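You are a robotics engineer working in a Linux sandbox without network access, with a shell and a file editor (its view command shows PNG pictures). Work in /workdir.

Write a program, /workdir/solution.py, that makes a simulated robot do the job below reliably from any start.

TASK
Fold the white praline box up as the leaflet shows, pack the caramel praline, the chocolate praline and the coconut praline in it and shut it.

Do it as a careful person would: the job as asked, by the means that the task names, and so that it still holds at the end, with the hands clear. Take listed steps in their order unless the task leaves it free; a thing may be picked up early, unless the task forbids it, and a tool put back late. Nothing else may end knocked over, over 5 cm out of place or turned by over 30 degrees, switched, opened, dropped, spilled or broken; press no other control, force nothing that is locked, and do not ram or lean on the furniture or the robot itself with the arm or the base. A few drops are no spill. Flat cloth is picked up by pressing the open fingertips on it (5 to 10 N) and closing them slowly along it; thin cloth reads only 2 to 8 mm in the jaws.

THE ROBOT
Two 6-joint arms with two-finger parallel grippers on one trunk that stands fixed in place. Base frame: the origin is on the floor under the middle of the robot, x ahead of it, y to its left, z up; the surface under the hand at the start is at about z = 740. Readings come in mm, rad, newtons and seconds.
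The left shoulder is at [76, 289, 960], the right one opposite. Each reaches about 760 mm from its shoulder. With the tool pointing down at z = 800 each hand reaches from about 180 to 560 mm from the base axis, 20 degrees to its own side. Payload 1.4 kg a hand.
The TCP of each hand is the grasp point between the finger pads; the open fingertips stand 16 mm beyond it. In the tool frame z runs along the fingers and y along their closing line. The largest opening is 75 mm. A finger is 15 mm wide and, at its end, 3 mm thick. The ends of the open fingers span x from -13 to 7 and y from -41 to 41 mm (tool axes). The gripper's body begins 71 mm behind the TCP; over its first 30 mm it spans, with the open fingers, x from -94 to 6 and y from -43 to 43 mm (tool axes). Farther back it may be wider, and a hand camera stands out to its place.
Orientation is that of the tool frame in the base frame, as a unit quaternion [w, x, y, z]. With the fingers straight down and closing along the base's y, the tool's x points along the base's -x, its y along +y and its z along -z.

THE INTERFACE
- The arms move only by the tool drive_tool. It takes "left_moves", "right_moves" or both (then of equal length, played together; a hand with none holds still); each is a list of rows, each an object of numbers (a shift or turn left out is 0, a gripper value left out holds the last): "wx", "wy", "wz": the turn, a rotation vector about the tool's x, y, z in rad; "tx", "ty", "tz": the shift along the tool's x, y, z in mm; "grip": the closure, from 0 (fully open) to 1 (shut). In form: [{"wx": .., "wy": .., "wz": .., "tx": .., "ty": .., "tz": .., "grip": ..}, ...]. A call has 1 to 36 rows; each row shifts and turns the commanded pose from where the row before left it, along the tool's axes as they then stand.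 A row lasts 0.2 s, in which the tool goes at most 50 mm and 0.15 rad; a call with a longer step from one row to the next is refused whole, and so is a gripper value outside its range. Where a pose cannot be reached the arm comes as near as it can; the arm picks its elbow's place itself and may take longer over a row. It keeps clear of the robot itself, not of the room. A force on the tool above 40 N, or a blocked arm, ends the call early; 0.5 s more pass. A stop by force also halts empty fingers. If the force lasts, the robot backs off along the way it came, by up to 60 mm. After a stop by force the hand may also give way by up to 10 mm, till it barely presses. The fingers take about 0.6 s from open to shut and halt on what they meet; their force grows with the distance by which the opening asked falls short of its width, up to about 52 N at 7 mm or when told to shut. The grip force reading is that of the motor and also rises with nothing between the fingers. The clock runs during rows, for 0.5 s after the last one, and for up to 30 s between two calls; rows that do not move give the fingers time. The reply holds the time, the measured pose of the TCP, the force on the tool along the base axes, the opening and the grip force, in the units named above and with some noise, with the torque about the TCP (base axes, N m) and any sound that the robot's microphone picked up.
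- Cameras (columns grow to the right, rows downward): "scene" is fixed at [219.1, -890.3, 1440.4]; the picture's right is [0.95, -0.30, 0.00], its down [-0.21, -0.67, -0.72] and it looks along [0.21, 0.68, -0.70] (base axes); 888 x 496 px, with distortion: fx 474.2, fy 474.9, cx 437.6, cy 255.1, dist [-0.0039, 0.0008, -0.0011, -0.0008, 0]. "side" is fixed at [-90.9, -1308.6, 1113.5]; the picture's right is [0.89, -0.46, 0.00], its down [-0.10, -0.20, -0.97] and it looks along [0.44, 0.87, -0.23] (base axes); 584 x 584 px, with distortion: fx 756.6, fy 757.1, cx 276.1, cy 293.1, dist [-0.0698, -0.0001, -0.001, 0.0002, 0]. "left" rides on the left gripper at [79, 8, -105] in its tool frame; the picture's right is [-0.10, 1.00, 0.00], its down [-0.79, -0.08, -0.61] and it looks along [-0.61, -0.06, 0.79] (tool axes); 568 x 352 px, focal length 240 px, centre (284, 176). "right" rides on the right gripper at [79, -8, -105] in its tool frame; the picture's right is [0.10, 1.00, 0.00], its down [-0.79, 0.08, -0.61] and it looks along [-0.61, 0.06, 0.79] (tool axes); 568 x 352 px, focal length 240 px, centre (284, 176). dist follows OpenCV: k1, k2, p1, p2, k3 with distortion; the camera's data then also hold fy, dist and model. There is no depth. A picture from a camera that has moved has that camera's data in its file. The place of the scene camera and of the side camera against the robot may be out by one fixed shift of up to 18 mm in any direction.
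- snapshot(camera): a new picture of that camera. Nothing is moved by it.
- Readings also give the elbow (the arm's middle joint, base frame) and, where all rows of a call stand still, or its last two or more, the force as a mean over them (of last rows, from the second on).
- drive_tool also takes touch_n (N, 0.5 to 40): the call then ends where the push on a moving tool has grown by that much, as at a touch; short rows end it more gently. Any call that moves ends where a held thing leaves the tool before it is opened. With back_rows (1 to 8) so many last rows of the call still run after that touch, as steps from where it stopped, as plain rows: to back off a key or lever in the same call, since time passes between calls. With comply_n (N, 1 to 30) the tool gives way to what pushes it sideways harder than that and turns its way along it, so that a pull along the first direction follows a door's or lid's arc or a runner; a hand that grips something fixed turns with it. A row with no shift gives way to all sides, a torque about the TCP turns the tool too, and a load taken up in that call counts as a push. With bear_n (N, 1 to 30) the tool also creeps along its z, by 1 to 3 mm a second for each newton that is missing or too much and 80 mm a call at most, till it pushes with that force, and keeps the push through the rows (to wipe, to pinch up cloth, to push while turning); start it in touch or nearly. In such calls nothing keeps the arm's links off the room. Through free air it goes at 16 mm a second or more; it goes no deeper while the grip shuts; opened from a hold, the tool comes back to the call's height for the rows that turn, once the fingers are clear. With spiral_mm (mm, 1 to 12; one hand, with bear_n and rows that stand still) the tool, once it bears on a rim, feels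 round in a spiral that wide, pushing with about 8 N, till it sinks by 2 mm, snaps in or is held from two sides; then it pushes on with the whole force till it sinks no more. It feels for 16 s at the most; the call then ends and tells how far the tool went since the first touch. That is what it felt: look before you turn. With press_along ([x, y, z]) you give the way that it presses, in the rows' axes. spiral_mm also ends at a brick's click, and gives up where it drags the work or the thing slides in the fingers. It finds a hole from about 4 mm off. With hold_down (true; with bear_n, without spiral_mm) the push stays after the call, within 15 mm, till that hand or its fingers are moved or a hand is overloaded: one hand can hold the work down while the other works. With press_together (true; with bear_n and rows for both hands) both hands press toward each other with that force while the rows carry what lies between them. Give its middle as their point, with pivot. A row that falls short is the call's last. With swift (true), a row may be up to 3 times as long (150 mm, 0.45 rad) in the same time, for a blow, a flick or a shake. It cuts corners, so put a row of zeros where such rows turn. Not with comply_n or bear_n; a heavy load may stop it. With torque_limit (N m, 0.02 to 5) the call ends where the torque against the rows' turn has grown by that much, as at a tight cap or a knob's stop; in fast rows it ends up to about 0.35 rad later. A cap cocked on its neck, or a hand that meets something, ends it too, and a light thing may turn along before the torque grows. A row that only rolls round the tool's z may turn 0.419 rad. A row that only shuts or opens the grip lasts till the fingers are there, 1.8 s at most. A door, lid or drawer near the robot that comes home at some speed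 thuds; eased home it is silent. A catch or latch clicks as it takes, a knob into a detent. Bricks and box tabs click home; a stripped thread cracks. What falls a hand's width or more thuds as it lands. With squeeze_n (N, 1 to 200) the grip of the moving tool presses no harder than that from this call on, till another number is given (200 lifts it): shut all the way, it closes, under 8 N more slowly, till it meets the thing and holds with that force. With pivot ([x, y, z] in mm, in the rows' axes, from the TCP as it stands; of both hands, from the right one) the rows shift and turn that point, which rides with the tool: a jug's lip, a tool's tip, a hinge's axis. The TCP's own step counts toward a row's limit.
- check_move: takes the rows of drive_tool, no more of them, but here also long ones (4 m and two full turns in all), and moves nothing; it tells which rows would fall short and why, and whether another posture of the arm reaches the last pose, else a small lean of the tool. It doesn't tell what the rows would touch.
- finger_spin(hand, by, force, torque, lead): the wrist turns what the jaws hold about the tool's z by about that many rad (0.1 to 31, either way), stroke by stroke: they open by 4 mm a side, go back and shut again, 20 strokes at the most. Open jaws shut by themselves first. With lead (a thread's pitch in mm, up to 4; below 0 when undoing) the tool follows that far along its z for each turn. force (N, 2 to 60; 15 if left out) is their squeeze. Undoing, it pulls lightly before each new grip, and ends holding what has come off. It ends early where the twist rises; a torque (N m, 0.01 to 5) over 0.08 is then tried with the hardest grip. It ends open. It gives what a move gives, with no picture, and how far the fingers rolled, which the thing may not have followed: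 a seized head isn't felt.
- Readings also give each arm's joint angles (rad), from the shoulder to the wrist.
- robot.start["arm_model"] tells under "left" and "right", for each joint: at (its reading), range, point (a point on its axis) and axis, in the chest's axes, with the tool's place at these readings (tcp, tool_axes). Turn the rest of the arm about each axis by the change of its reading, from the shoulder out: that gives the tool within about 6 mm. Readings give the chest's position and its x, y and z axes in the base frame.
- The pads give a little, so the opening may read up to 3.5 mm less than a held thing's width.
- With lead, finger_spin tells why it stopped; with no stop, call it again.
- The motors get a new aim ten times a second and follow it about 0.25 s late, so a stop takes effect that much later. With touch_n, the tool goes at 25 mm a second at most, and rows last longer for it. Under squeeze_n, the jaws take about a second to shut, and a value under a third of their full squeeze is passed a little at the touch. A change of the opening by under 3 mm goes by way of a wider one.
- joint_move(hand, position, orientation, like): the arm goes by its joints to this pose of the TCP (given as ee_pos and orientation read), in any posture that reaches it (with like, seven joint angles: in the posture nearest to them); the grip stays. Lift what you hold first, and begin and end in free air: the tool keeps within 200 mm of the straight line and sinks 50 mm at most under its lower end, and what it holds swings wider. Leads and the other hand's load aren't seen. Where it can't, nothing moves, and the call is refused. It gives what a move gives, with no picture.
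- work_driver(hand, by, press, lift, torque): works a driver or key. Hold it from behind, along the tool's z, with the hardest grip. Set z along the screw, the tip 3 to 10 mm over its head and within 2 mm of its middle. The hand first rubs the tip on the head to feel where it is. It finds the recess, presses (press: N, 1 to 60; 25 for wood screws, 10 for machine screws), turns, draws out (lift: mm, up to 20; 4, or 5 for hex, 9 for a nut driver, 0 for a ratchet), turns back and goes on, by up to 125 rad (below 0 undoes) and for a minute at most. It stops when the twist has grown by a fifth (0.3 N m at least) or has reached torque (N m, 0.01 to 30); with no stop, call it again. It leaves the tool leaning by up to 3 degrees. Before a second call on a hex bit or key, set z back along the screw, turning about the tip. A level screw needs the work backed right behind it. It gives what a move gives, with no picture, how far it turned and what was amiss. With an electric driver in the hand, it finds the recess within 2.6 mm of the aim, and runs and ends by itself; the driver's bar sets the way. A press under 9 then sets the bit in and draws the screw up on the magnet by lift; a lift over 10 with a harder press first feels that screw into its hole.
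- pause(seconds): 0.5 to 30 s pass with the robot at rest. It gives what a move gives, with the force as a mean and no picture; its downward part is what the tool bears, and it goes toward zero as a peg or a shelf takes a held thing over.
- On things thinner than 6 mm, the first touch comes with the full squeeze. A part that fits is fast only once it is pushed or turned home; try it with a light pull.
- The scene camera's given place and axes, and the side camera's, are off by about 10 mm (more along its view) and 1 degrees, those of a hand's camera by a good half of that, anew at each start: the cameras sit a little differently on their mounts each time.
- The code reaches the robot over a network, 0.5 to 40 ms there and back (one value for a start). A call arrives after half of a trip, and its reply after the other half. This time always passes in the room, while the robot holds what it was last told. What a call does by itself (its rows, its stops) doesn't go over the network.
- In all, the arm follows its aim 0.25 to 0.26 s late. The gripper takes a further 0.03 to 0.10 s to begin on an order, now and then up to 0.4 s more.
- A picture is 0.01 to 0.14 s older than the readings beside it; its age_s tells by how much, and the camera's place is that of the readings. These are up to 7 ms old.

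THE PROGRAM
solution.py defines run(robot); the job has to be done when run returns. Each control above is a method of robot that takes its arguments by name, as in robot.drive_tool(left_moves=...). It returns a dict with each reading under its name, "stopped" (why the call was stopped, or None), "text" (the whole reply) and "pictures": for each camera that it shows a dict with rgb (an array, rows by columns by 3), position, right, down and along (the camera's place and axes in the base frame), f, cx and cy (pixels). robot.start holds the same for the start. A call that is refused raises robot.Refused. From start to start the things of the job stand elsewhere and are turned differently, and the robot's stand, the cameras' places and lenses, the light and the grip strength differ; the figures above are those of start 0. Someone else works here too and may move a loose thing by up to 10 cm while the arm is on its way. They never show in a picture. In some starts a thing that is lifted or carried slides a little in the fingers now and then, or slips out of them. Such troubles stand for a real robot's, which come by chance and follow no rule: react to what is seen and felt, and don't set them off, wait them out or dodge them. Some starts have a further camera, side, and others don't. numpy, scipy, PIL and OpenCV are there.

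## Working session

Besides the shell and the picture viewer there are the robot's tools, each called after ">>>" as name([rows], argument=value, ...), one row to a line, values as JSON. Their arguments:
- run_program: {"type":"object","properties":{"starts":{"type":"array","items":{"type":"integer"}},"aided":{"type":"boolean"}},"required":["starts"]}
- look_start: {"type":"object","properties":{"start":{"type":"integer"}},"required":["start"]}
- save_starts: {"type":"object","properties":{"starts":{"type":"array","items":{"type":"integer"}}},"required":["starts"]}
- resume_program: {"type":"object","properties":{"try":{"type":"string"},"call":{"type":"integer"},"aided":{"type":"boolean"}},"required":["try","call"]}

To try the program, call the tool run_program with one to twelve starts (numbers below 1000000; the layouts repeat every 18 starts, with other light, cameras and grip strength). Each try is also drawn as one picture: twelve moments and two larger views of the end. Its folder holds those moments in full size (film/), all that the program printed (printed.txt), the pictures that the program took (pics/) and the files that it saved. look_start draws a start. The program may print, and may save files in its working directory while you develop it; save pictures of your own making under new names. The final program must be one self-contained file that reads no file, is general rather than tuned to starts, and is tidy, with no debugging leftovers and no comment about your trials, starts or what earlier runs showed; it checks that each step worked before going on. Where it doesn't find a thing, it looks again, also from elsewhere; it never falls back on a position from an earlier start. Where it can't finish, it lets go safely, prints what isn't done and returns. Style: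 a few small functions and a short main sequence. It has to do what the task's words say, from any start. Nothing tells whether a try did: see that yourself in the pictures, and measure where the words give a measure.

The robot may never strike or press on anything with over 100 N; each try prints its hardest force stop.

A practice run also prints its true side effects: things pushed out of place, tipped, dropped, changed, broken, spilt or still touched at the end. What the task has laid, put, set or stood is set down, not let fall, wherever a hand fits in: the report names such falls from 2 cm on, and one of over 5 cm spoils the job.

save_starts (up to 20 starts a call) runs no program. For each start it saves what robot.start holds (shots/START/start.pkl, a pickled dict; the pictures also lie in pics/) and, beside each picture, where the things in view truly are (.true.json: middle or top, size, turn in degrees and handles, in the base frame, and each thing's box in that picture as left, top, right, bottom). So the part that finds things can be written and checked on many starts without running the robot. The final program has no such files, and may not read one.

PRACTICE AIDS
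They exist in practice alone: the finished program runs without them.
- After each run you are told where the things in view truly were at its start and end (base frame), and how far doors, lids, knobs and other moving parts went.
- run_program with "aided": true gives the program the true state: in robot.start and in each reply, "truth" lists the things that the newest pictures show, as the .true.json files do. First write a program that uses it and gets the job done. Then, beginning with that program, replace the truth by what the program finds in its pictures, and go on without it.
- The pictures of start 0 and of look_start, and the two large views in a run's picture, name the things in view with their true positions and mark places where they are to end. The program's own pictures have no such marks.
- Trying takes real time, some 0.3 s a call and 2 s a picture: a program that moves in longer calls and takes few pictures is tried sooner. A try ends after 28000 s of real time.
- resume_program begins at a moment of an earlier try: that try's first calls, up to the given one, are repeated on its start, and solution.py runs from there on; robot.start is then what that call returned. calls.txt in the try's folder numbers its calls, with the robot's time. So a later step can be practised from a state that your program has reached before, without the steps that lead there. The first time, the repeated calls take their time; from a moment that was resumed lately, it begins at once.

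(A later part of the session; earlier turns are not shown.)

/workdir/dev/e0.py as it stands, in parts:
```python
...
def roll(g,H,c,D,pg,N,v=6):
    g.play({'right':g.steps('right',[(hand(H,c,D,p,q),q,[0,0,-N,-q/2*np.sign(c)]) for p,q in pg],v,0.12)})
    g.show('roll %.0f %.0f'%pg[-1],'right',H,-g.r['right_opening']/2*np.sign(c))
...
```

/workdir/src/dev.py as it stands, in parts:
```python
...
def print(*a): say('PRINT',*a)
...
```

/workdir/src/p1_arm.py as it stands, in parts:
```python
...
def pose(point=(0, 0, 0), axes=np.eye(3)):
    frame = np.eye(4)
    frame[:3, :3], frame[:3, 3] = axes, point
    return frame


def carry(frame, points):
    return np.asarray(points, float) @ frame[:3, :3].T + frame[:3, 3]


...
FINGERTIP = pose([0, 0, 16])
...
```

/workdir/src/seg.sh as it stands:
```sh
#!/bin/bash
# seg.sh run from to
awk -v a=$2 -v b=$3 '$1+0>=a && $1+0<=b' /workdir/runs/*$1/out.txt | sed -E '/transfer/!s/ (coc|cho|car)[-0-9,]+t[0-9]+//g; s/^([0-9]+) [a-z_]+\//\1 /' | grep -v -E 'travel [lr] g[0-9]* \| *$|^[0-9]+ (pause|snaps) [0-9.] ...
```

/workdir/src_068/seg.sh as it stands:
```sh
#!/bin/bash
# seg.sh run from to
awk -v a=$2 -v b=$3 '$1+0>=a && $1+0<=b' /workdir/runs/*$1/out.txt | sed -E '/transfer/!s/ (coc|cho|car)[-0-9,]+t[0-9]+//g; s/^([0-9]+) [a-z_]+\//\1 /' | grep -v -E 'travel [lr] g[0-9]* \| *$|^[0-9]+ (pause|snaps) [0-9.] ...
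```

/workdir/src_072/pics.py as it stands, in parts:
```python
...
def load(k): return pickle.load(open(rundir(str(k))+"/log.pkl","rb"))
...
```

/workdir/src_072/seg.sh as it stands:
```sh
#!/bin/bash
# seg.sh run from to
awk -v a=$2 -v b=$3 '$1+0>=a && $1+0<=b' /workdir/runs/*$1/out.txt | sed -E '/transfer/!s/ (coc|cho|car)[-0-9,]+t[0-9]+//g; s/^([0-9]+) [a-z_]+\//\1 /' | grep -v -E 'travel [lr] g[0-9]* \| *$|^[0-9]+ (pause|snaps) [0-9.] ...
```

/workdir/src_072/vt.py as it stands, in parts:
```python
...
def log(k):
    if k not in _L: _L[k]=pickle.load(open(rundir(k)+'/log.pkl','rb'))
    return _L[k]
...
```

```bash
cd /workdir/src; grep -n "ck" ../runs/072_start3/out.txt | grep '==' ; ./seg.sh 072_start3 445 495; echo;  grep '==' ../runs/072_start0/out.txt; awk '/inner wall lifted/{f=1} f{print; n++} n>42{exit}' ../runs/072_start0/out.txt | sed -E 's/^([0-9]+) [a-z_]+\//\1 /' | grep -v -E 'travel|pause|snaps'
```

```text
14:== ck 31 stage 0 done t=24 cpu 8
70:== ck 105 calibrated t=150 cpu 19
86:== ck 121 far side t=174 cpu 20
142:== ck 182 stage 1 done t=274 cpu 25
224:== ck 277 stage 2 done t=442 cpu 33
261:== ck 315 inner wall lifted t=517 cpu 37
429:== ck 488 clicked t=801 cpu 114
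442:== ck 502 stage 3 done t=820 cpu 117
488:== ck 552 end t=925 cpu 124
445 follow l e 2,0,36 F -2,-4,11 g13 | NS87 FS87 NF90 FF90 FW90 WT30 IW125
446 shut l e 2,1,36 F -2,-3,11 g12/29 | WT36 IW124
447 pinch_hom l e 0,1,2 F -3,-4,11 g12/28 | WT39 IW123
448 pinch_hom l e 0,2,2 F 6,5,15 g12/28 | WT44
449 pinch_hom l e 0,3,2 F 6,5,14 g12/28 | WT50 IW122
450 pinch_hom l e 0,3,1 F 7,5,19 g12/28 | FS88 WT55 IW121
451 pinch_hom l e 2,1,-1 F -3,-4,21 g12/28 | NS88 IW118
452 pinch_hom l e 3,2,-3 F -3,-3,21 g12/33 | WT52 IW114
453 pinch_hom l e 0,3,-1 F 8,4,23 g12/31 | NB89 WT74 IW106
454 pinch_hom l e 0,1,2 F -6,-5,4 g12/30 | WT67 IW110
455 pinch_hom l e 0,1,0 F 1,1,-1 g40 | FF89 FW85 WT63 IW69
456 withdraw l e 0,0,-3 F -7,-7,-2 g40 | FW84 WT62 IW67
458 travel l e 3,1,2 F -2,-2,1 g75 | WT61
459 pause 0.5 | IW66
460 LOOK FW97(84) IW32(66) at 14,0,-1 sh0.60 7s
461 travel l g75 | FW83 WT60
463 LOOK FW84(83) IW49(66) at 14,0,0 sh0.78 6s
464 travel l g75 | FW82 WT59 IW65
465 pause 0.5 | WT58
466 LOOK FW82(82) IW34(65) at 17,-2,0 sh0.65 5s
467 travel l g75 | NF89 IW64
469 LOOK FW81(82) IW28(64) at 16,-3,0 sh0.74 2s
470 travel l g75 | FW81
471 approach l e 2,2,-2 F -1,0,2 g54 | WT57
472 roll_over l e -2,-3,2 F 7,4,0 g55 | FS85 NF90 FF94 FW90 WT56
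473 follow l e 3,3,-5 F 4,4,2 g50 | NF91 FF89 FW87 IW72
474 follow l e 4,3,-5 F 9,7,2 g37 | FS87 NF90 FW88 WT65 IW85
475 follow l e 4,1,-3 F 2,1,0 g34 | 389,-156 FS88 NF91 FF91 FW90 WT73 IW87
476 follow l e 4,1,1 F 2,2,2 g25 | NF90 FF90 NB87 FW89 WT72 IW97 stopped in row 3 (left hand): the held thing left the tool; the commanded pose is now the measured one
477 follow l e 7,1,0 F -6,-5,0 g23 | 389,-153 h89 NB86 WT75 IW95
478 follow l e 13,16,2 F -9,-4,1 g10 | 382,-139 h96 NB76 FW90 WT71 IW109
479 shut l e 14,17,1 F -3,1,0 g10/28 | NB75
480 pinch_hom l e 3,17,0 F -8,-2,14 g9/36 | 383,-135 h98 NB72 WT72 IW108
481 pinch_hom l e 4,18,-1 F 8,8,14 g9/35 | NS89 FS89 NB71 WT77 IW104
482 pinch_hom l e 4,18,-1 F 8,8,15 g10/34 | 384,-136 h97 NB72 WT80 IW101 heard: click, click
483 pinch_hom l e 3,18,1 F -3,0,3 g10/28 | 383,-135 h98 NB71
484 pinch_hom l e 1,8,-1 F -3,-3,-2 g40 | IW99
485 withdraw l e -2,4,-1 F -4,-3,-3 g40 | 
486 release r e 9,-20,39 F 2,4,0 g36 | 381,-135 h97 NB72
487 withdraw r e -4,-16,46 F 0,-2,-3 g36 | 
490 travel r e 3,2,0 F -2,4,-2 g75 | 
492 LOOK FW88(90) at 17,-2,-1 sh0.90 2s
494 approach r e -2,3,-1 F -3,3,2 g36 | 
495 hold_down r e -7,6,-6 F 2,0,32 g36 | WT91 IW90

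== ck 31 stage 0 done t=25 cpu 8
== ck 94 calibrated t=130 cpu 19
== ck 157 far side t=273 cpu 26
== ck 173 stage 1 done t=299 cpu 27
== ck 259 stage 2 done t=446 cpu 35
== ck 321 inner wall lifted t=577 cpu 42
== ck 609 far wing t=1076 cpu 117
== ck 777 end t=1453 cpu 136
== ck 321 inner wall lifted t=577 cpu 42
323 approach r e 1,3,0 F -1,1,3 g36 | 399,-228 h90
324 hold_down r e 0,0,1 F -2,4,18 g36 | 
328 LOOK FW0(0) IW26(26?) at 3,4,1 sh0.81 5s
330 approach l e -1,5,-2 F 0,0,4 g0 | 
331 raise_fro l e 1,-3,0 F 6,5,3 g0 | 
332 raise_fro l e -6,-1,5 F 10,4,2 g0 | FS74 NF89 FF88 FW87 WT8 IW42
334 raise_fro l e -1,1,0 F 0,1,-4 g0 | NF87 FF77 FW47 WT1 IW28
338 LOOK FW43(47) IW135(27) at 2,1,0 sh0.82 2s
341 LOOK FW40(47) IW135(27) at 1,1,0 sh0.82 2s
PRINT RESCUE False 0,-2,0
343 approach l e 0,4,-1 F -2,-1,2 g26 | 
344 roll_over l e 3,0,-2 F 5,6,3 g26 | 
345 follow l e -5,-2,4 F 6,3,0 g19 | FF83 FW72 WT2 IW28
346 follow l e -5,-1,1 F 11,7,3 g19 | NF94 FF92 FW91 WT4 IW31
347 follow l e -7,0,-1 F 6,0,10 g19 | NS78 NF127 FF111 FW96 WT14 IW49
348 follow l e -6,-1,5 F 5,2,17 g19 | FS73 NF134 FF115 FW97 WT17 IW55
349 follow l e -7,0,12 F 8,3,19 g19 | NS77 FS74 NF133 FF116 WT18
351 follow l e -8,-3,9 F -2,-2,2 g23 | FS73 NF126 WT14 IW44
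352 follow l e -7,-3,13 F 2,1,5 g56 | NS75 FS72 NF122 FF112 FW96 WT15 IW48
353 follow l e -7,-4,26 F 13,7,13 g51 | NF129 FF117 FW97 WT16 IW55
354 follow l e -11,-6,36 F 13,7,11 g37 | NS74 FS73 NF131 FF120 FW98 WT17 IW57
355 follow l e -17,-8,41 F 8,5,10 g33 | FS74 NF126 FF121 WT18 IW58
356 follow l e -25,-9,44 F -1,2,9 g22 | NF124 FF122 FW97 IW60
357 follow l e -32,-10,46 F -8,0,12 g8 | NF121 FF121 FW96 IW61
358 shut l e -28,-11,45 F -5,1,11 g0/1 | 
359 pinch_hom l e -2,-4,0 F 7,2,14 g0/0 | NS75 FS75 NF122 FF122 FW97
360 pinch_hom l e -3,-5,0 F 10,5,12 g0/1 | IW62
PRINT Trying again: the left hand cannot reach [ 355. -153.  796.]
361 let_go l e 2,-7,10 F -9,-5,4 g14 | NF114 FF112 FW95 WT16 IW56
362 withdraw l e 6,-6,4 F 7,4,1 g14 | FS74 NF88 FF88 FW85 WT10 IW42
```

```bash
cd /workdir/src; ./seg.sh 073_start3 127 186; grep -E "CAL|FREE" ../runs/073_start3/out.txt; echo; ./seg.sh 073_start6 46 56;  ./seg.sh 073_start6 284 294; ./seg.sh 073_start6 388 412
```

```text
127 LOOK FS80(79) at 16,-3,0 sh1.00 0s
130 LOOK at 14,-1,0 sh0.99 0s
132 approach r e 1,1,-1 F 0,-2,1 g16 | 
133 take_flap r e -1,2,-2 F -1,5,3 g16 | 
134 take_flap r e 1,2,-7 F 1,-2,6 g2 | 343,-199 h92
135 shut r e 0,3,-8 F 0,3,7 g2/58 | 
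136 shift_box r e 0,1,-1 F -1,9,1 g2/58 | 383,-198 h91 FS89 BW-1
137 shift_box r e -2,-2,0 F -1,6,1 g44 | FS79 BW0
138 withdraw r e -2,-2,-1 F -2,5,-3 g44 | 
140 travel r e 2,1,-1 F 2,-4,1 g75 | 
142 LOOK at 12,-1,0 sh0.99 0s
145 LOOK NS0(0) at 14,-3,0 sh0.92 1s
147 approach r e 0,2,-2 F 0,0,3 g64 | 
148 prise r e -2,0,2 F -1,0,19 g48 | 381,-198
149 prise r e -2,0,1 F -2,8,22 g48 | NS1
150 shut r e -2,0,1 F -1,6,21 g48/16 | 382,-197
151 prise r e -1,-2,0 F -1,-1,17 g46/15 | NS46
153 prise r e 0,-1,-2 F -1,-7,0 g64 | 380,-197 NS22
155 travel r e 2,0,-1 F -2,1,0 g75 | 
157 LOOK NS19(22) at 15,-4,-1 sh0.93 0s
159 approach r e 0,2,-1 F 0,-1,4 g60 | 
160 prise r e -2,0,1 F -4,1,16 g45 | 379,-197
161 prise r e -2,-1,1 F -3,2,19 g45 | 
162 shut r e -3,-1,1 F -1,5,20 g45/13 | 
163 prise r e -2,-3,0 F 1,-1,16 g42/15 | NS70
165 prise r e -1,-2,0 F 0,-3,0 g60 | 378,-197 NS38
167 travel r e 2,1,-2 F -4,3,-2 g75 | 
169 LOOK NS38(38) at 15,-4,-1 sh0.83 1s
171 approach r e 0,3,8 F 0,-1,3 g38 |  right hand out of reach, approached as far as the arm can: row 2 (row 2: the arm would meet the robot's body; short by 10.0 mm and 0.017 rad)
172 let_go r e -1,1,-1 F 0,1,1 g52 | 
173 withdraw r e 1,-1,1 F -2,1,-3 g52 | 
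175 travel r e 3,2,-1 F -4,2,-3 g75 | 
177 LOOK NS38(38) at 14,-2,-1 sh0.85 0s
179 approach r e -1,3,9 F 0,0,3 g38 |  right hand out of reach, approached as far as the arm can: row 2 (row 2: the arm would meet the robot's body; short by 11.0 mm and 0.0 rad)
180 let_go r e 0,1,-2 F -1,2,2 g51 | 
181 withdraw r e 2,-5,1 F 2,-1,-2 g51 | 
183 travel r e 3,1,-2 F -2,0,-1 g75 | 
185 LOOK NS38(38) at 14,-3,-1 sh0.85 1s
CAL right True [1.3, 7.0, 0.1, -0.1, -0.4, -0.1, -0.0, -0.9, -0.2, -3.7, 1.2, 2.6, 0.0, 0.0, -0.6, 0.2, -0.5, -0.0] [1.0, 0.9, 0.99, 0.99, 0.99, 1.0, 0.98, 1.0, 0.94, 0.98]
FREE 395,-200,70 edge 150.0 -> 365,-200
CAL left True [0.3, -1.9, -4.0, -0.0, -0.4, 0.4, -0.2, -0.2, -1.5, 0.1, -0.2, 1.2, 14.0, -2.1, -3.7, 0.6, -0.8, 0.0] [0.97, 1.0, 0.93, 0.99, 0.93, 0.87, 1.0]
FREE 400,-200 edge 150.0 -> 395,-200

46 LOOK NS22(22) at 3,-5,-1 sh0.97 0s
48 approach r e 0,2,-2 F 0,1,2 g59 | 
49 prise r e -4,6,3 F 2,-4,-1 g47 | 418,-198 stopped in row 16 (right hand): the force on the tool passed its limit at 40 N (the readings are from after the stop); the commanded pose is now the measured one
50 let_go r e 0,-1,0 F 0,1,1 g61 | 
51 withdraw r e 0,-3,-2 F 0,0,-3 g61 | 
53 travel r e 3,2,0 F -4,2,-2 g75 | 
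55 LOOK NS24(22) at 2,-5,-1 sh0.97 0s
284 LOOK IW2(0) at 3,-6,-1 sh0.90 1s
286 approach r e -1,3,-2 F 0,1,3 g61 | 
287 prise r e 2,4,2 F -3,4,3 g48 | 400,-232 h91 IW1 stopped in row 12 (right hand): the force on the tool passed its limit at 40 N (the readings are from after the stop); the commanded pose is now the measured one
288 let_go r e 0,-1,0 F -1,2,1 g62 | 
289 withdraw r e -3,0,-5 F 0,-1,-4 g62 | 
291 travel r e 2,-1,9 F -2,3,-1 g75 | 
293 LOOK IW3(1) at 3,-4,-1 sh0.89 1s
388 LOOK FW11(8) at 6,-4,0 sh0.96 1s
390 approach l e 1,2,-4 F -1,-5,0 g75 | 
391 roll_over l e 0,-2,-1 F 4,4,4 g75 | 
392 roll_over l e 11,0,-13 F 8,5,1 g75 | FW51
393 roll_over l e 7,0,-9 F 3,-1,1 g75 | FW58
394 roll_over l e 10,1,-11 F 4,-5,0 g56 | h90 FW50 WT-1 IW79
395 roll_over l e 20,0,-12 F 0,-1,0 g54 | 386,-173 h89 t1 NS78 FW32 IW78 BW1 stopped in row 3 (left hand): the held thing left the tool; the commanded pose is now the measured one
396 press_aga r e 0,-1,2 F -1,5,20 g36 | t0 NS79 NB86 FW37 IW77 BW0
397 roll_over l e 4,3,-10 F 4,4,0 g50 | FW56 WT0 IW81
398 roll_over l e 13,3,-11 F 5,1,1 g50 | FW50 WT2 IW106
399 roll_over l e 8,2,5 F 9,7,4 g50 | FS80 NF100 FF98 FW59 IW108
400 roll_over l e 2,3,16 F 6,4,8 g50 | 387,-173 NS80 NF102 FF100 FW60
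401 roll_over l e 2,1,17 F -5,-3,5 g50 | NF98 FF97 FW57 IW109
402 shut l e 2,2,17 F -2,-2,4 g50/30 | 
403 pinch_hom l e 22,3,-14 F -2,-5,2 g32/8 | 387,-175 NS74 NF65 FF87 NB87 FW35 IW78 stopped in row 4 (left hand): the held thing left the tool; the commanded pose is now the measured one
404 press_aga r e 0,0,1 F -4,3,21 g36 | 387,-176 NS63 NF63 FW45 WT4 IW70
405 pinch_hom l e 25,3,-3 F 9,4,16 g17/27 | NS58 NF67 FW54 WT6 IW59
406 pinch_hom l e 29,4,-2 F 11,5,16 g17/26 | NS56 NF70 FW59 IW56
407 let_go l e 26,3,-5 F 11,4,1 g31 | NS63 NF71 FW56 WT2 IW66
408 withdraw l e 8,-4,-6 F 7,4,-2 g31 | NF73 FW29 WT1 IW76
410 held_down r e 1,-1,3 F -2,0,5 g36 | 
411 withdraw r e -2,0,-7 F -1,-1,-2 g36 | 
```

```bash
cd /workdir/src; export OMP_NUM_THREADS=1; H=0.7 python3 vt.py 2 1.4 073_start0:371:t 073_start0:371:f 073_start0:398:t 073_start0:398:f 073_start0:425:n 073_start4:415:n
```

```text
(no output)
```

View /workdir/view/a.png

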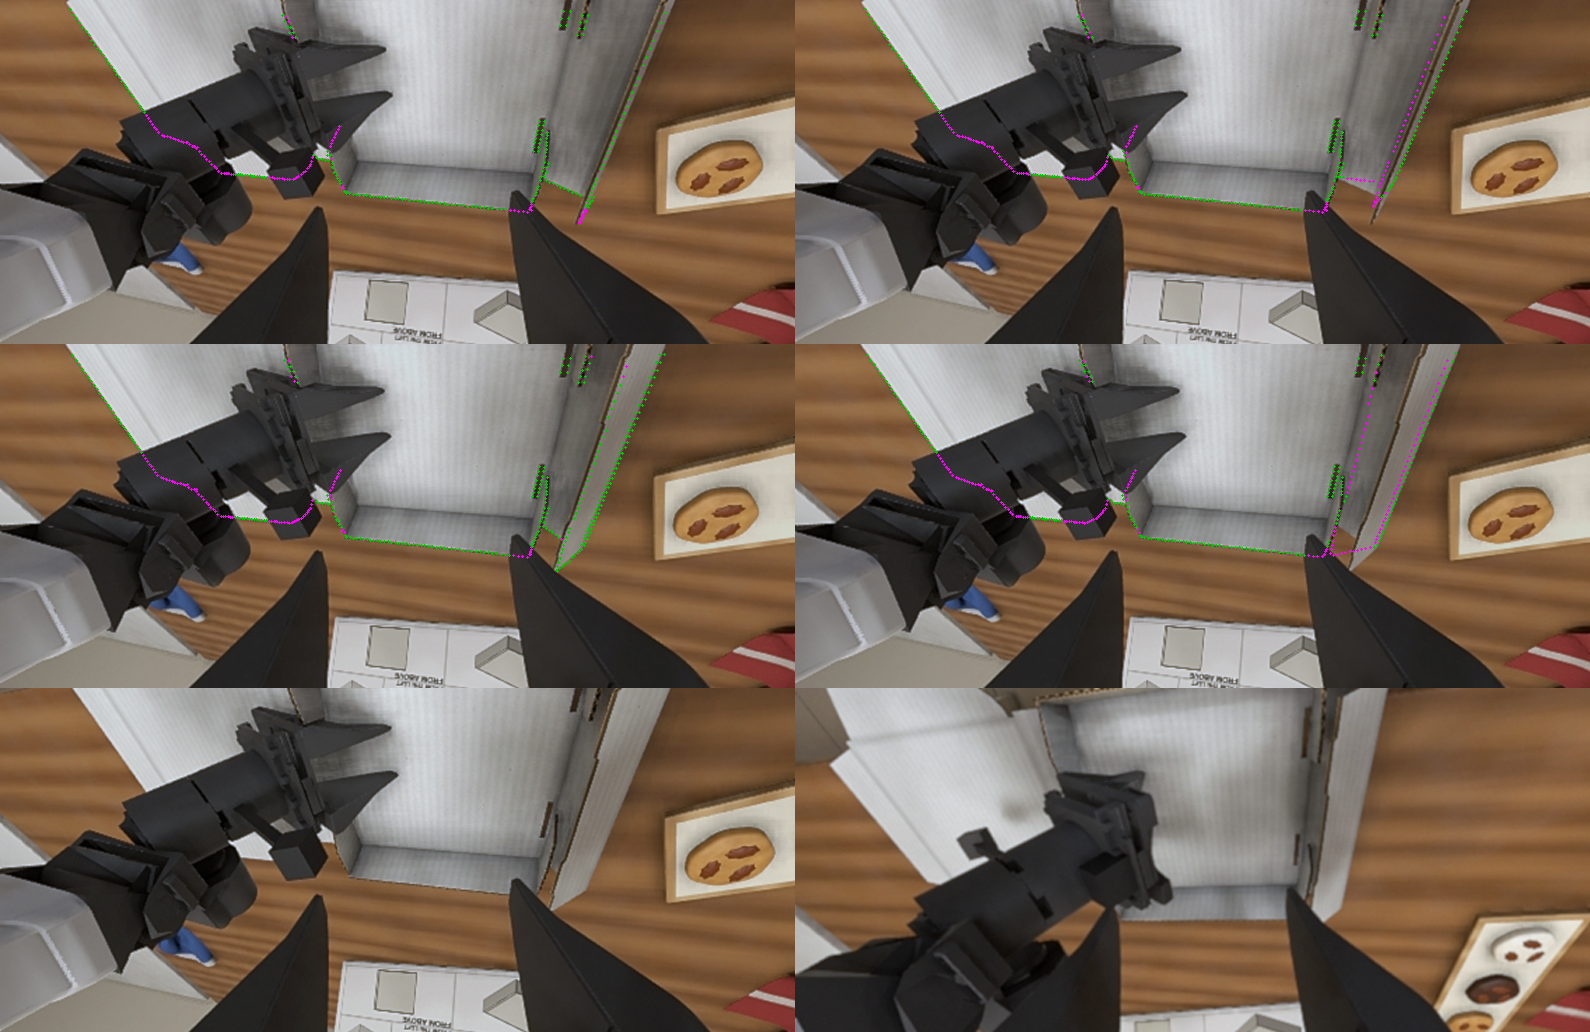

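```bash
cd /workdir/src; export OMP_NUM_THREADS=1; cat ev.py | head -20; cat > t1.py <<'E'
import pickle,glob,sys,numpy as np
exec(open('p1_arm.py').read())
rows=[]
for d in sorted(glob.glob('/workdir/runs/0[67]*')):
    try: L=pickle.load(open(d+'/log.pkl','rb'))
    except Exception: continue
    out={int(l.split()[0]):l for l in open(d+'/out.txt') if l.split() and l.split()[0].isdigit()}
    for e in L:
        if e.get('h')=='right' and e['name']=='drive_tool':
            r=e['r']; q=r['right_orientation']; T=pose(r['right_ee_pos'],Rotation.from_quat(np.roll(q,-1)).as_matrix())@FINGERTIP
            c=carry(T,[[x,y,z] for x in(-90,0) for y in(-50,50) for z in(-105,-165,-235)]+[[95,0,-125]])
            m=(c[:,2]<925)&(c[:,2]>835)
            body='body' in out.get(e['n'],'')
            if body or (m.any() and c[m,0].min()<175): rows.append((round(c[m,0].min()) if m.any() else -1,body,d[-10:],e['n'],e['tag'],T[:3,3].round().tolist(),T[:3,2].round(2).tolist(),T[:3,0].round(2).tolist()))
for r in sorted(rows)[:14]: print(*r)
print()
for r in [r for r in sorted(rows) if r[1]][::3]: print(*r)
E
python3 t1.py
```

```text
# re-evaluates logged looks: ev.py runs...
from vt import *
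import glob,os
SH={'near side':'NS','far side':'FS','near front ear':'NF','far front ear':'FF','near back ear':'NB','far back ear':'FB','front wall':'FW','wall top':'WT','inner wall':'IW','back wall':'BW','lid':'LID','near wing':'NW','far wing':'FG','tuck flap':'TF'}
for pat in sys.argv[1:]:
  pat,_,lo=pat.partition(':')
  for d in sorted(glob.glob('/workdir/runs/'+pat+'*')):
    k=os.path.basename(d); out=[]; P=[]; E=[]; _L=0
    for e in looks(k):
        if e['n']<int(lo or 0): continue
        v=view(e); b=v.track(Box({'lift':0},**e['prior']),e['names']); t=e['true']
        if not b: out.append(f"{e['n']}:{SH[e['names'][-1]]}None({t.get(e['names'][-1],0):.0f})"); continue
        P.append([b[q]-t[q] for q in PLACE[:3]])
        for n in e['names']:
            E.append(b[n]-t.get(n,0))
            if abs(E[-1])>float(os.environ.get('T',4)): out.append(f"{e['n']}:{SH[n]}{b[n]:.0f}({t.get(n,0):.0f})")
    print(k,'place',np.median(P,0),'sd',np.std(P,0),'max',abs(P-np.median(P,0)).max(0),'ang rms %.1f'%np.sqrt(np.mean(np.square(E))),*out)Traceback (most recent call last):
  File "/workdir/src/t1.py", line 7, in <module>
    out={int(l.split()[0]):l for l in open(d+'/out.txt') if l.split() and l.split()[0].isdigit()}
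                                      ~~~~^^^^^^^^^^^^^^
FileNotFoundError: [Errno 2] No such file or directory: '/workdir/runs/063_start0/out.txt'
```

```bash
cd /workdir/src; export OMP_NUM_THREADS=1; sed -i "s/    try: L=pickle.load(open(d+'\/log.pkl','rb'))/    try: open(d+'\/out.txt'); L=pickle.load(open(d+'\/log.pkl','rb'))/" t1.py; python3 t1.py; grep -h -o "(row [0-9]*: [^;]*" ../runs/0[5-7]*/out.txt | sed 's/(row [0-9]*: //' | sort | uniq -c
```

```text
-1 True 067_start0 264 approach/travel [200.0, -138.0, 875.0] [0.36, -0.25, -0.9] [-0.37, -0.92, 0.11]
162 False 069_start6 250 take_flap/approach [234.0, -127.0, 778.0] [0.18, -0.13, -0.97] [-0.51, -0.86, 0.02]
163 False 069_start6 244 recoverin/let_go [237.0, -124.0, 801.0] [0.2, -0.14, -0.97] [-0.51, -0.86, 0.01]
163 True 069_start6 243 take_flap/approach [237.0, -124.0, 801.0] [0.21, -0.14, -0.97] [-0.51, -0.86, 0.01]
167 False 072_start3 172 fold_flap/take_flap [247.0, -204.0, 741.0] [0.18, -0.01, -0.98] [-0.05, 1.0, -0.02]
169 False 069_start6 251 shift_box/take_flap [244.0, -135.0, 745.0] [0.2, -0.15, -0.97] [-0.51, -0.86, 0.03]
171 False 068_start2 159 fold_flap/take_flap [258.0, -208.0, 742.0] [0.24, -0.03, -0.97] [-0.06, 1.0, -0.05]
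171 False 070_start3 274 prise/prise [233.0, -204.0, 740.0] [0.07, -0.02, -1.0] [-0.05, 1.0, -0.02]
171 False 070_start3 304 prise/prise [233.0, -203.0, 740.0] [0.07, -0.01, -1.0] [-0.06, 1.0, -0.02]
172 False 070_start3 254 prise/approach [236.0, -200.0, 749.0] [0.08, -0.01, -1.0] [-0.05, 1.0, -0.01]
172 False 070_start3 273 prise/approach [236.0, -200.0, 748.0] [0.08, -0.0, -1.0] [-0.06, 1.0, -0.01]
172 False 072_start3 171 take_flap/approach [240.0, -203.0, 778.0] [0.19, -0.01, -0.98] [-0.04, 1.0, -0.02]
172 False 073_start3 180 recoverin/let_go [240.0, -204.0, 787.0] [0.18, -0.0, -0.98] [-0.06, 1.0, -0.01]
172 False 073_start3 188 recoverin/let_go [239.0, -205.0, 783.0] [0.18, -0.0, -0.98] [-0.06, 1.0, -0.02]

-1 True 067_start0 264 approach/travel [200.0, -138.0, 875.0] [0.36, -0.25, -0.9] [-0.37, -0.92, 0.11]
173 True 072_start3 163 take_flap/approach [243.0, -204.0, 792.0] [0.2, -0.01, -0.98] [-0.04, 1.0, -0.02]
173 True 073_start3 195 take_flap/approach [242.0, -204.0, 793.0] [0.2, -0.0, -0.98] [-0.05, 1.0, -0.01]
173 True 073_start3 235 take_flap/approach [242.0, -204.0, 787.0] [0.19, -0.01, -0.98] [-0.06, 1.0, -0.02]
174 True 073_start3 171 take_flap/approach [243.0, -203.0, 788.0] [0.19, 0.0, -0.98] [-0.06, 1.0, -0.01]
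174 True 073_start3 243 take_flap/approach [243.0, -203.0, 792.0] [0.19, -0.01, -0.98] [-0.06, 1.0, -0.02]
193 True 070_start3 292 prise/prise [231.0, -205.0, 740.0] [-0.11, -0.01, -0.99] [-0.06, 1.0, -0.01]
196 True 070_start3 256 prise/prise [235.0, -203.0, 740.0] [-0.1, -0.01, -0.99] [-0.05, 1.0, -0.0]
198 True 068_start2 172 fold_flap/prise [250.0, -202.0, 738.0] [0.01, -0.03, -1.0] [-0.06, 1.0, -0.03]
      2 joint 4 at its end (1 is at the shoulder)
     28 the arm would meet the robot's body
```

```bash
cd /workdir/src; cat ed.py fakes.sh; sed -n 1,200p fake.py
```

```text
def sub(f,a,b,n=1):
    s=open('/workdir/src/'+f).read(); assert s.count(a)>=1,(f,a); assert n!=1 or s.count(a)==1,(f,a,s.count(a)); open('/workdir/src/'+f,'w').write(s.replace(a,b))
def cut(f,a,b,new):
    s=open('/workdir/src/'+f).read(); i=s.index(a); j=s.index(b,i+1); open('/workdir/src/'+f,'w').write(s[:i]+new+s[j:])
#!/bin/bash
cd /workdir/src
export OMP_NUM_THREADS=1
(python3 fake.py; python3 fake.py 330 483 -75 78 170 700 0 741 232) > /tmp/f1 2>&1 &
(python3 fake.py 280 493 -252 64 -5 670 -15 605 60; python3 fake.py 150 288 -202 106 60 525 30 480 120) > /tmp/f2 2>&1; wait; cat /tmp/f1 /tmp/f2 | cut -c1-460
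# dry run: perfect arm, scripted truth
import traceback,sys,pickle,os,numpy as np
G={}; exec(compile(open('/workdir/solution.py').read(),'solution.py','exec'),G); globals().update({k:G[k] for k in('pose','rotation','Arm','FINGERTIP','Rotation')})
st=pickle.load(open('/workdir/shots/13/start.pkl','rb'))
from scipy.spatial.distance import cdist
def grid(x,y,z): return [[a,b,c] for a in np.linspace(*x) for b in np.linspace(*y) for c in np.linspace(*z)]
HAND=np.array(grid((-94,6,6),(-55,55,6),(-90,-120,2))+[[-44+36*np.cos(t),36*np.sin(t),z] for t in np.arange(0,6.28,.52) for z in range(-140,-281,-28)]+grid((60,100,3),(-22,22,3),(-105,-150,3))+grid((-45,6,3),(-40,40,3),(-45,-45,1))+grid((0,0,1),(-25,25,3),(0,0,1)))
CL={}
class Fake:
    Refused=RuntimeError
    def __init__(s):
        s.start=st; s.r=dict(st,text='',stopped=None); s.r.pop('pictures'); s.A={h:Arm(s,h) for h in('left','right')}; s.t=0
        if G['STATE']:
            S=pickle.loads(G['base64'].b64decode(G['STATE']))
            for h,a in s.A.items(): s.set(h,S['arms'][h]['command'])
            s.start=dict(s.r)
    def set(s,h,C):
        a=s.A[h]; a.command=C; q,m=a.solve(C,np.array(s.r[h+'_joint angles'])[G['JOINTS']])
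        if m<0: q,m=a.solve(C)
        D=cdist(*[G['carry'](b.command,HAND) for b in s.A.values()]); k=len(G['CK']); i,j=np.unravel_index(D.argmin(),D.shape)
        if G["CELL"] and D.min()<CL.get(k,[90])[0]: CL[k]=(round(D.min()),[f.name for f in traceback.extract_stack() if 'solution' in f.filename][3:5],HAND[i].round().tolist(),HAND[j].round().tolist(),[b.command[:3,3].round().tolist() for b in s.A.values()])
        if m<0: G['say']('CMD out of reach',h,C[:3,3].round(),np.degrees(q).round())
        else: s.r[h+'_joint angles']=list(np.insert(q,2,0))
    def drive_tool(s,**k):
        import traceback; fn=[f.name for f in traceback.extract_stack()]
        for h,a in s.A.items():
            for r in k.get(h+'_moves',[]):
                t=[r.get(a,0) for a in('tx','ty','tz')]; w=[r.get(a,0) for a in('wx','wy','wz')]; assert np.linalg.norm(t)<=50 and np.linalg.norm(w)<=.15
                s.set(h,a.command@np.linalg.inv(FINGERTIP)@pose(t,rotation(w))@FINGERTIP); s.r['clock']+=.2
                if 'grip' in r: s.r[h+'_opening']=max(75*(1-r['grip']),48 if 'prise' in fn or 'transfer' in fn else 10 if 'pinch_home' in fn else 3)
        s.r['clock']+=.5; script(); return dict(s.r,text='click click' if 'pinch_home' in fn and loc('pinch_home').get('roll')==-6 else '')
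    def joint_move(s,hand,position,orientation,like):
        s.r[hand+'_joint angles']=like; s.set(hand,pose(position,Rotation.from_quat(np.roll(orientation,-1)).as_matrix())@FINGERTIP); s.r['clock']+=2.5; return dict(s.r)
    def pause(s,seconds): s.r['clock']+=seconds; return dict(s.r)
    def snapshot(s,camera): return dict(pictures=st['pictures'])
# args: edge, x, y, heading, board's near y, leaflet x, left base shift, praline x y
EDGE,X,Y,H,BY,LX,SH,PX,PY=[float(a) for a in sys.argv[1:]]+[250,430,-100,70,150,700,0,420,250][len(sys.argv)-1:]
W=G['Box'](dict.fromkeys(G['CREASES'],0.),x=X,y=Y,heading=H); PR={n:np.array([PX-80*k,PY,757]) for k,n in enumerate(G['SPOTS'])}
if G['STATE']: W.update(pickle.loads(G['base64'].b64decode(G['STATE']))['box'])
def loc(name):
    f=sys._getframe()
    while f:
        if f.f_code.co_name==name: return f.f_locals
        f=f.f_back
def script():
    for n in('shift_box',):
        if loc(n) and not loc('look') and 'held' in loc(n): W[loc(n)['side']]=max(W[loc(n)['side']],52); W.update({k:loc(n)['goal'][k] for k in G['PLACE']})
    n=(loc('fold_flap') or {}).get('name','inner wall')
    if loc('prise'): W[n]=loc('prise')['angle']+16
    if loc('bend_flap'): W[n]=0.6*(90+loc('bend_flap')['roll'])-2
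    if loc('press_over'): W[n]=93
    if loc('twist_ear'): W[loc('twist_ear')['name']]=87
    if loc('lift_front'): W.update({'front wall':15})
    if loc('pinch_home'): W.update({'front wall':90,'wall top':90,'inner wall':90})
    if loc('transfer') and 'speed' in loc('transfer'): PR[loc('transfer')['name']]=loc('transfer')['target']
    if loc('lift_lid'): W.update({'back wall':26,'lid':5})
    if loc('tuck_in'): W.update({'back wall':90,'lid':90})
def cal(a,*k):
    if a.name=='left': a.base=pose([SH,0,0])
    return G['Box'](W)
def survey(c):
    c.left.park(); c.calibrate(c.right,G['RIGHT_STANDS']); P=G['PLAN']; c.edge=EDGE; c.room=np.float32(np.maximum(np.minimum(BY-P[...,1],LX-P[...,0]),0))
G['STEPS']['find the blank']=survey; G['View'].share=lambda *a:1; G['View'].track=lambda v,b,n:G['Box'](W); G['SeeingArm'].calibrate=cal; G['View'].pralines=lambda v:dict(PR)
import tempfile; os.chdir(tempfile.mkdtemp(prefix='fake')); G['pickle']=type('P',(),dict(dump=lambda *a:0,dumps=lambda *a:0,loads=pickle.loads)); G['run'](Fake()); os.system('grep -E "BEND|CMD|EXC|PRINT|ck.*end" out.txt | uniq | cut -c1-200 | head -12 | tr "\\n" ";"')
print('clearance',[v for v in CL.values() if v[0]<60])
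```

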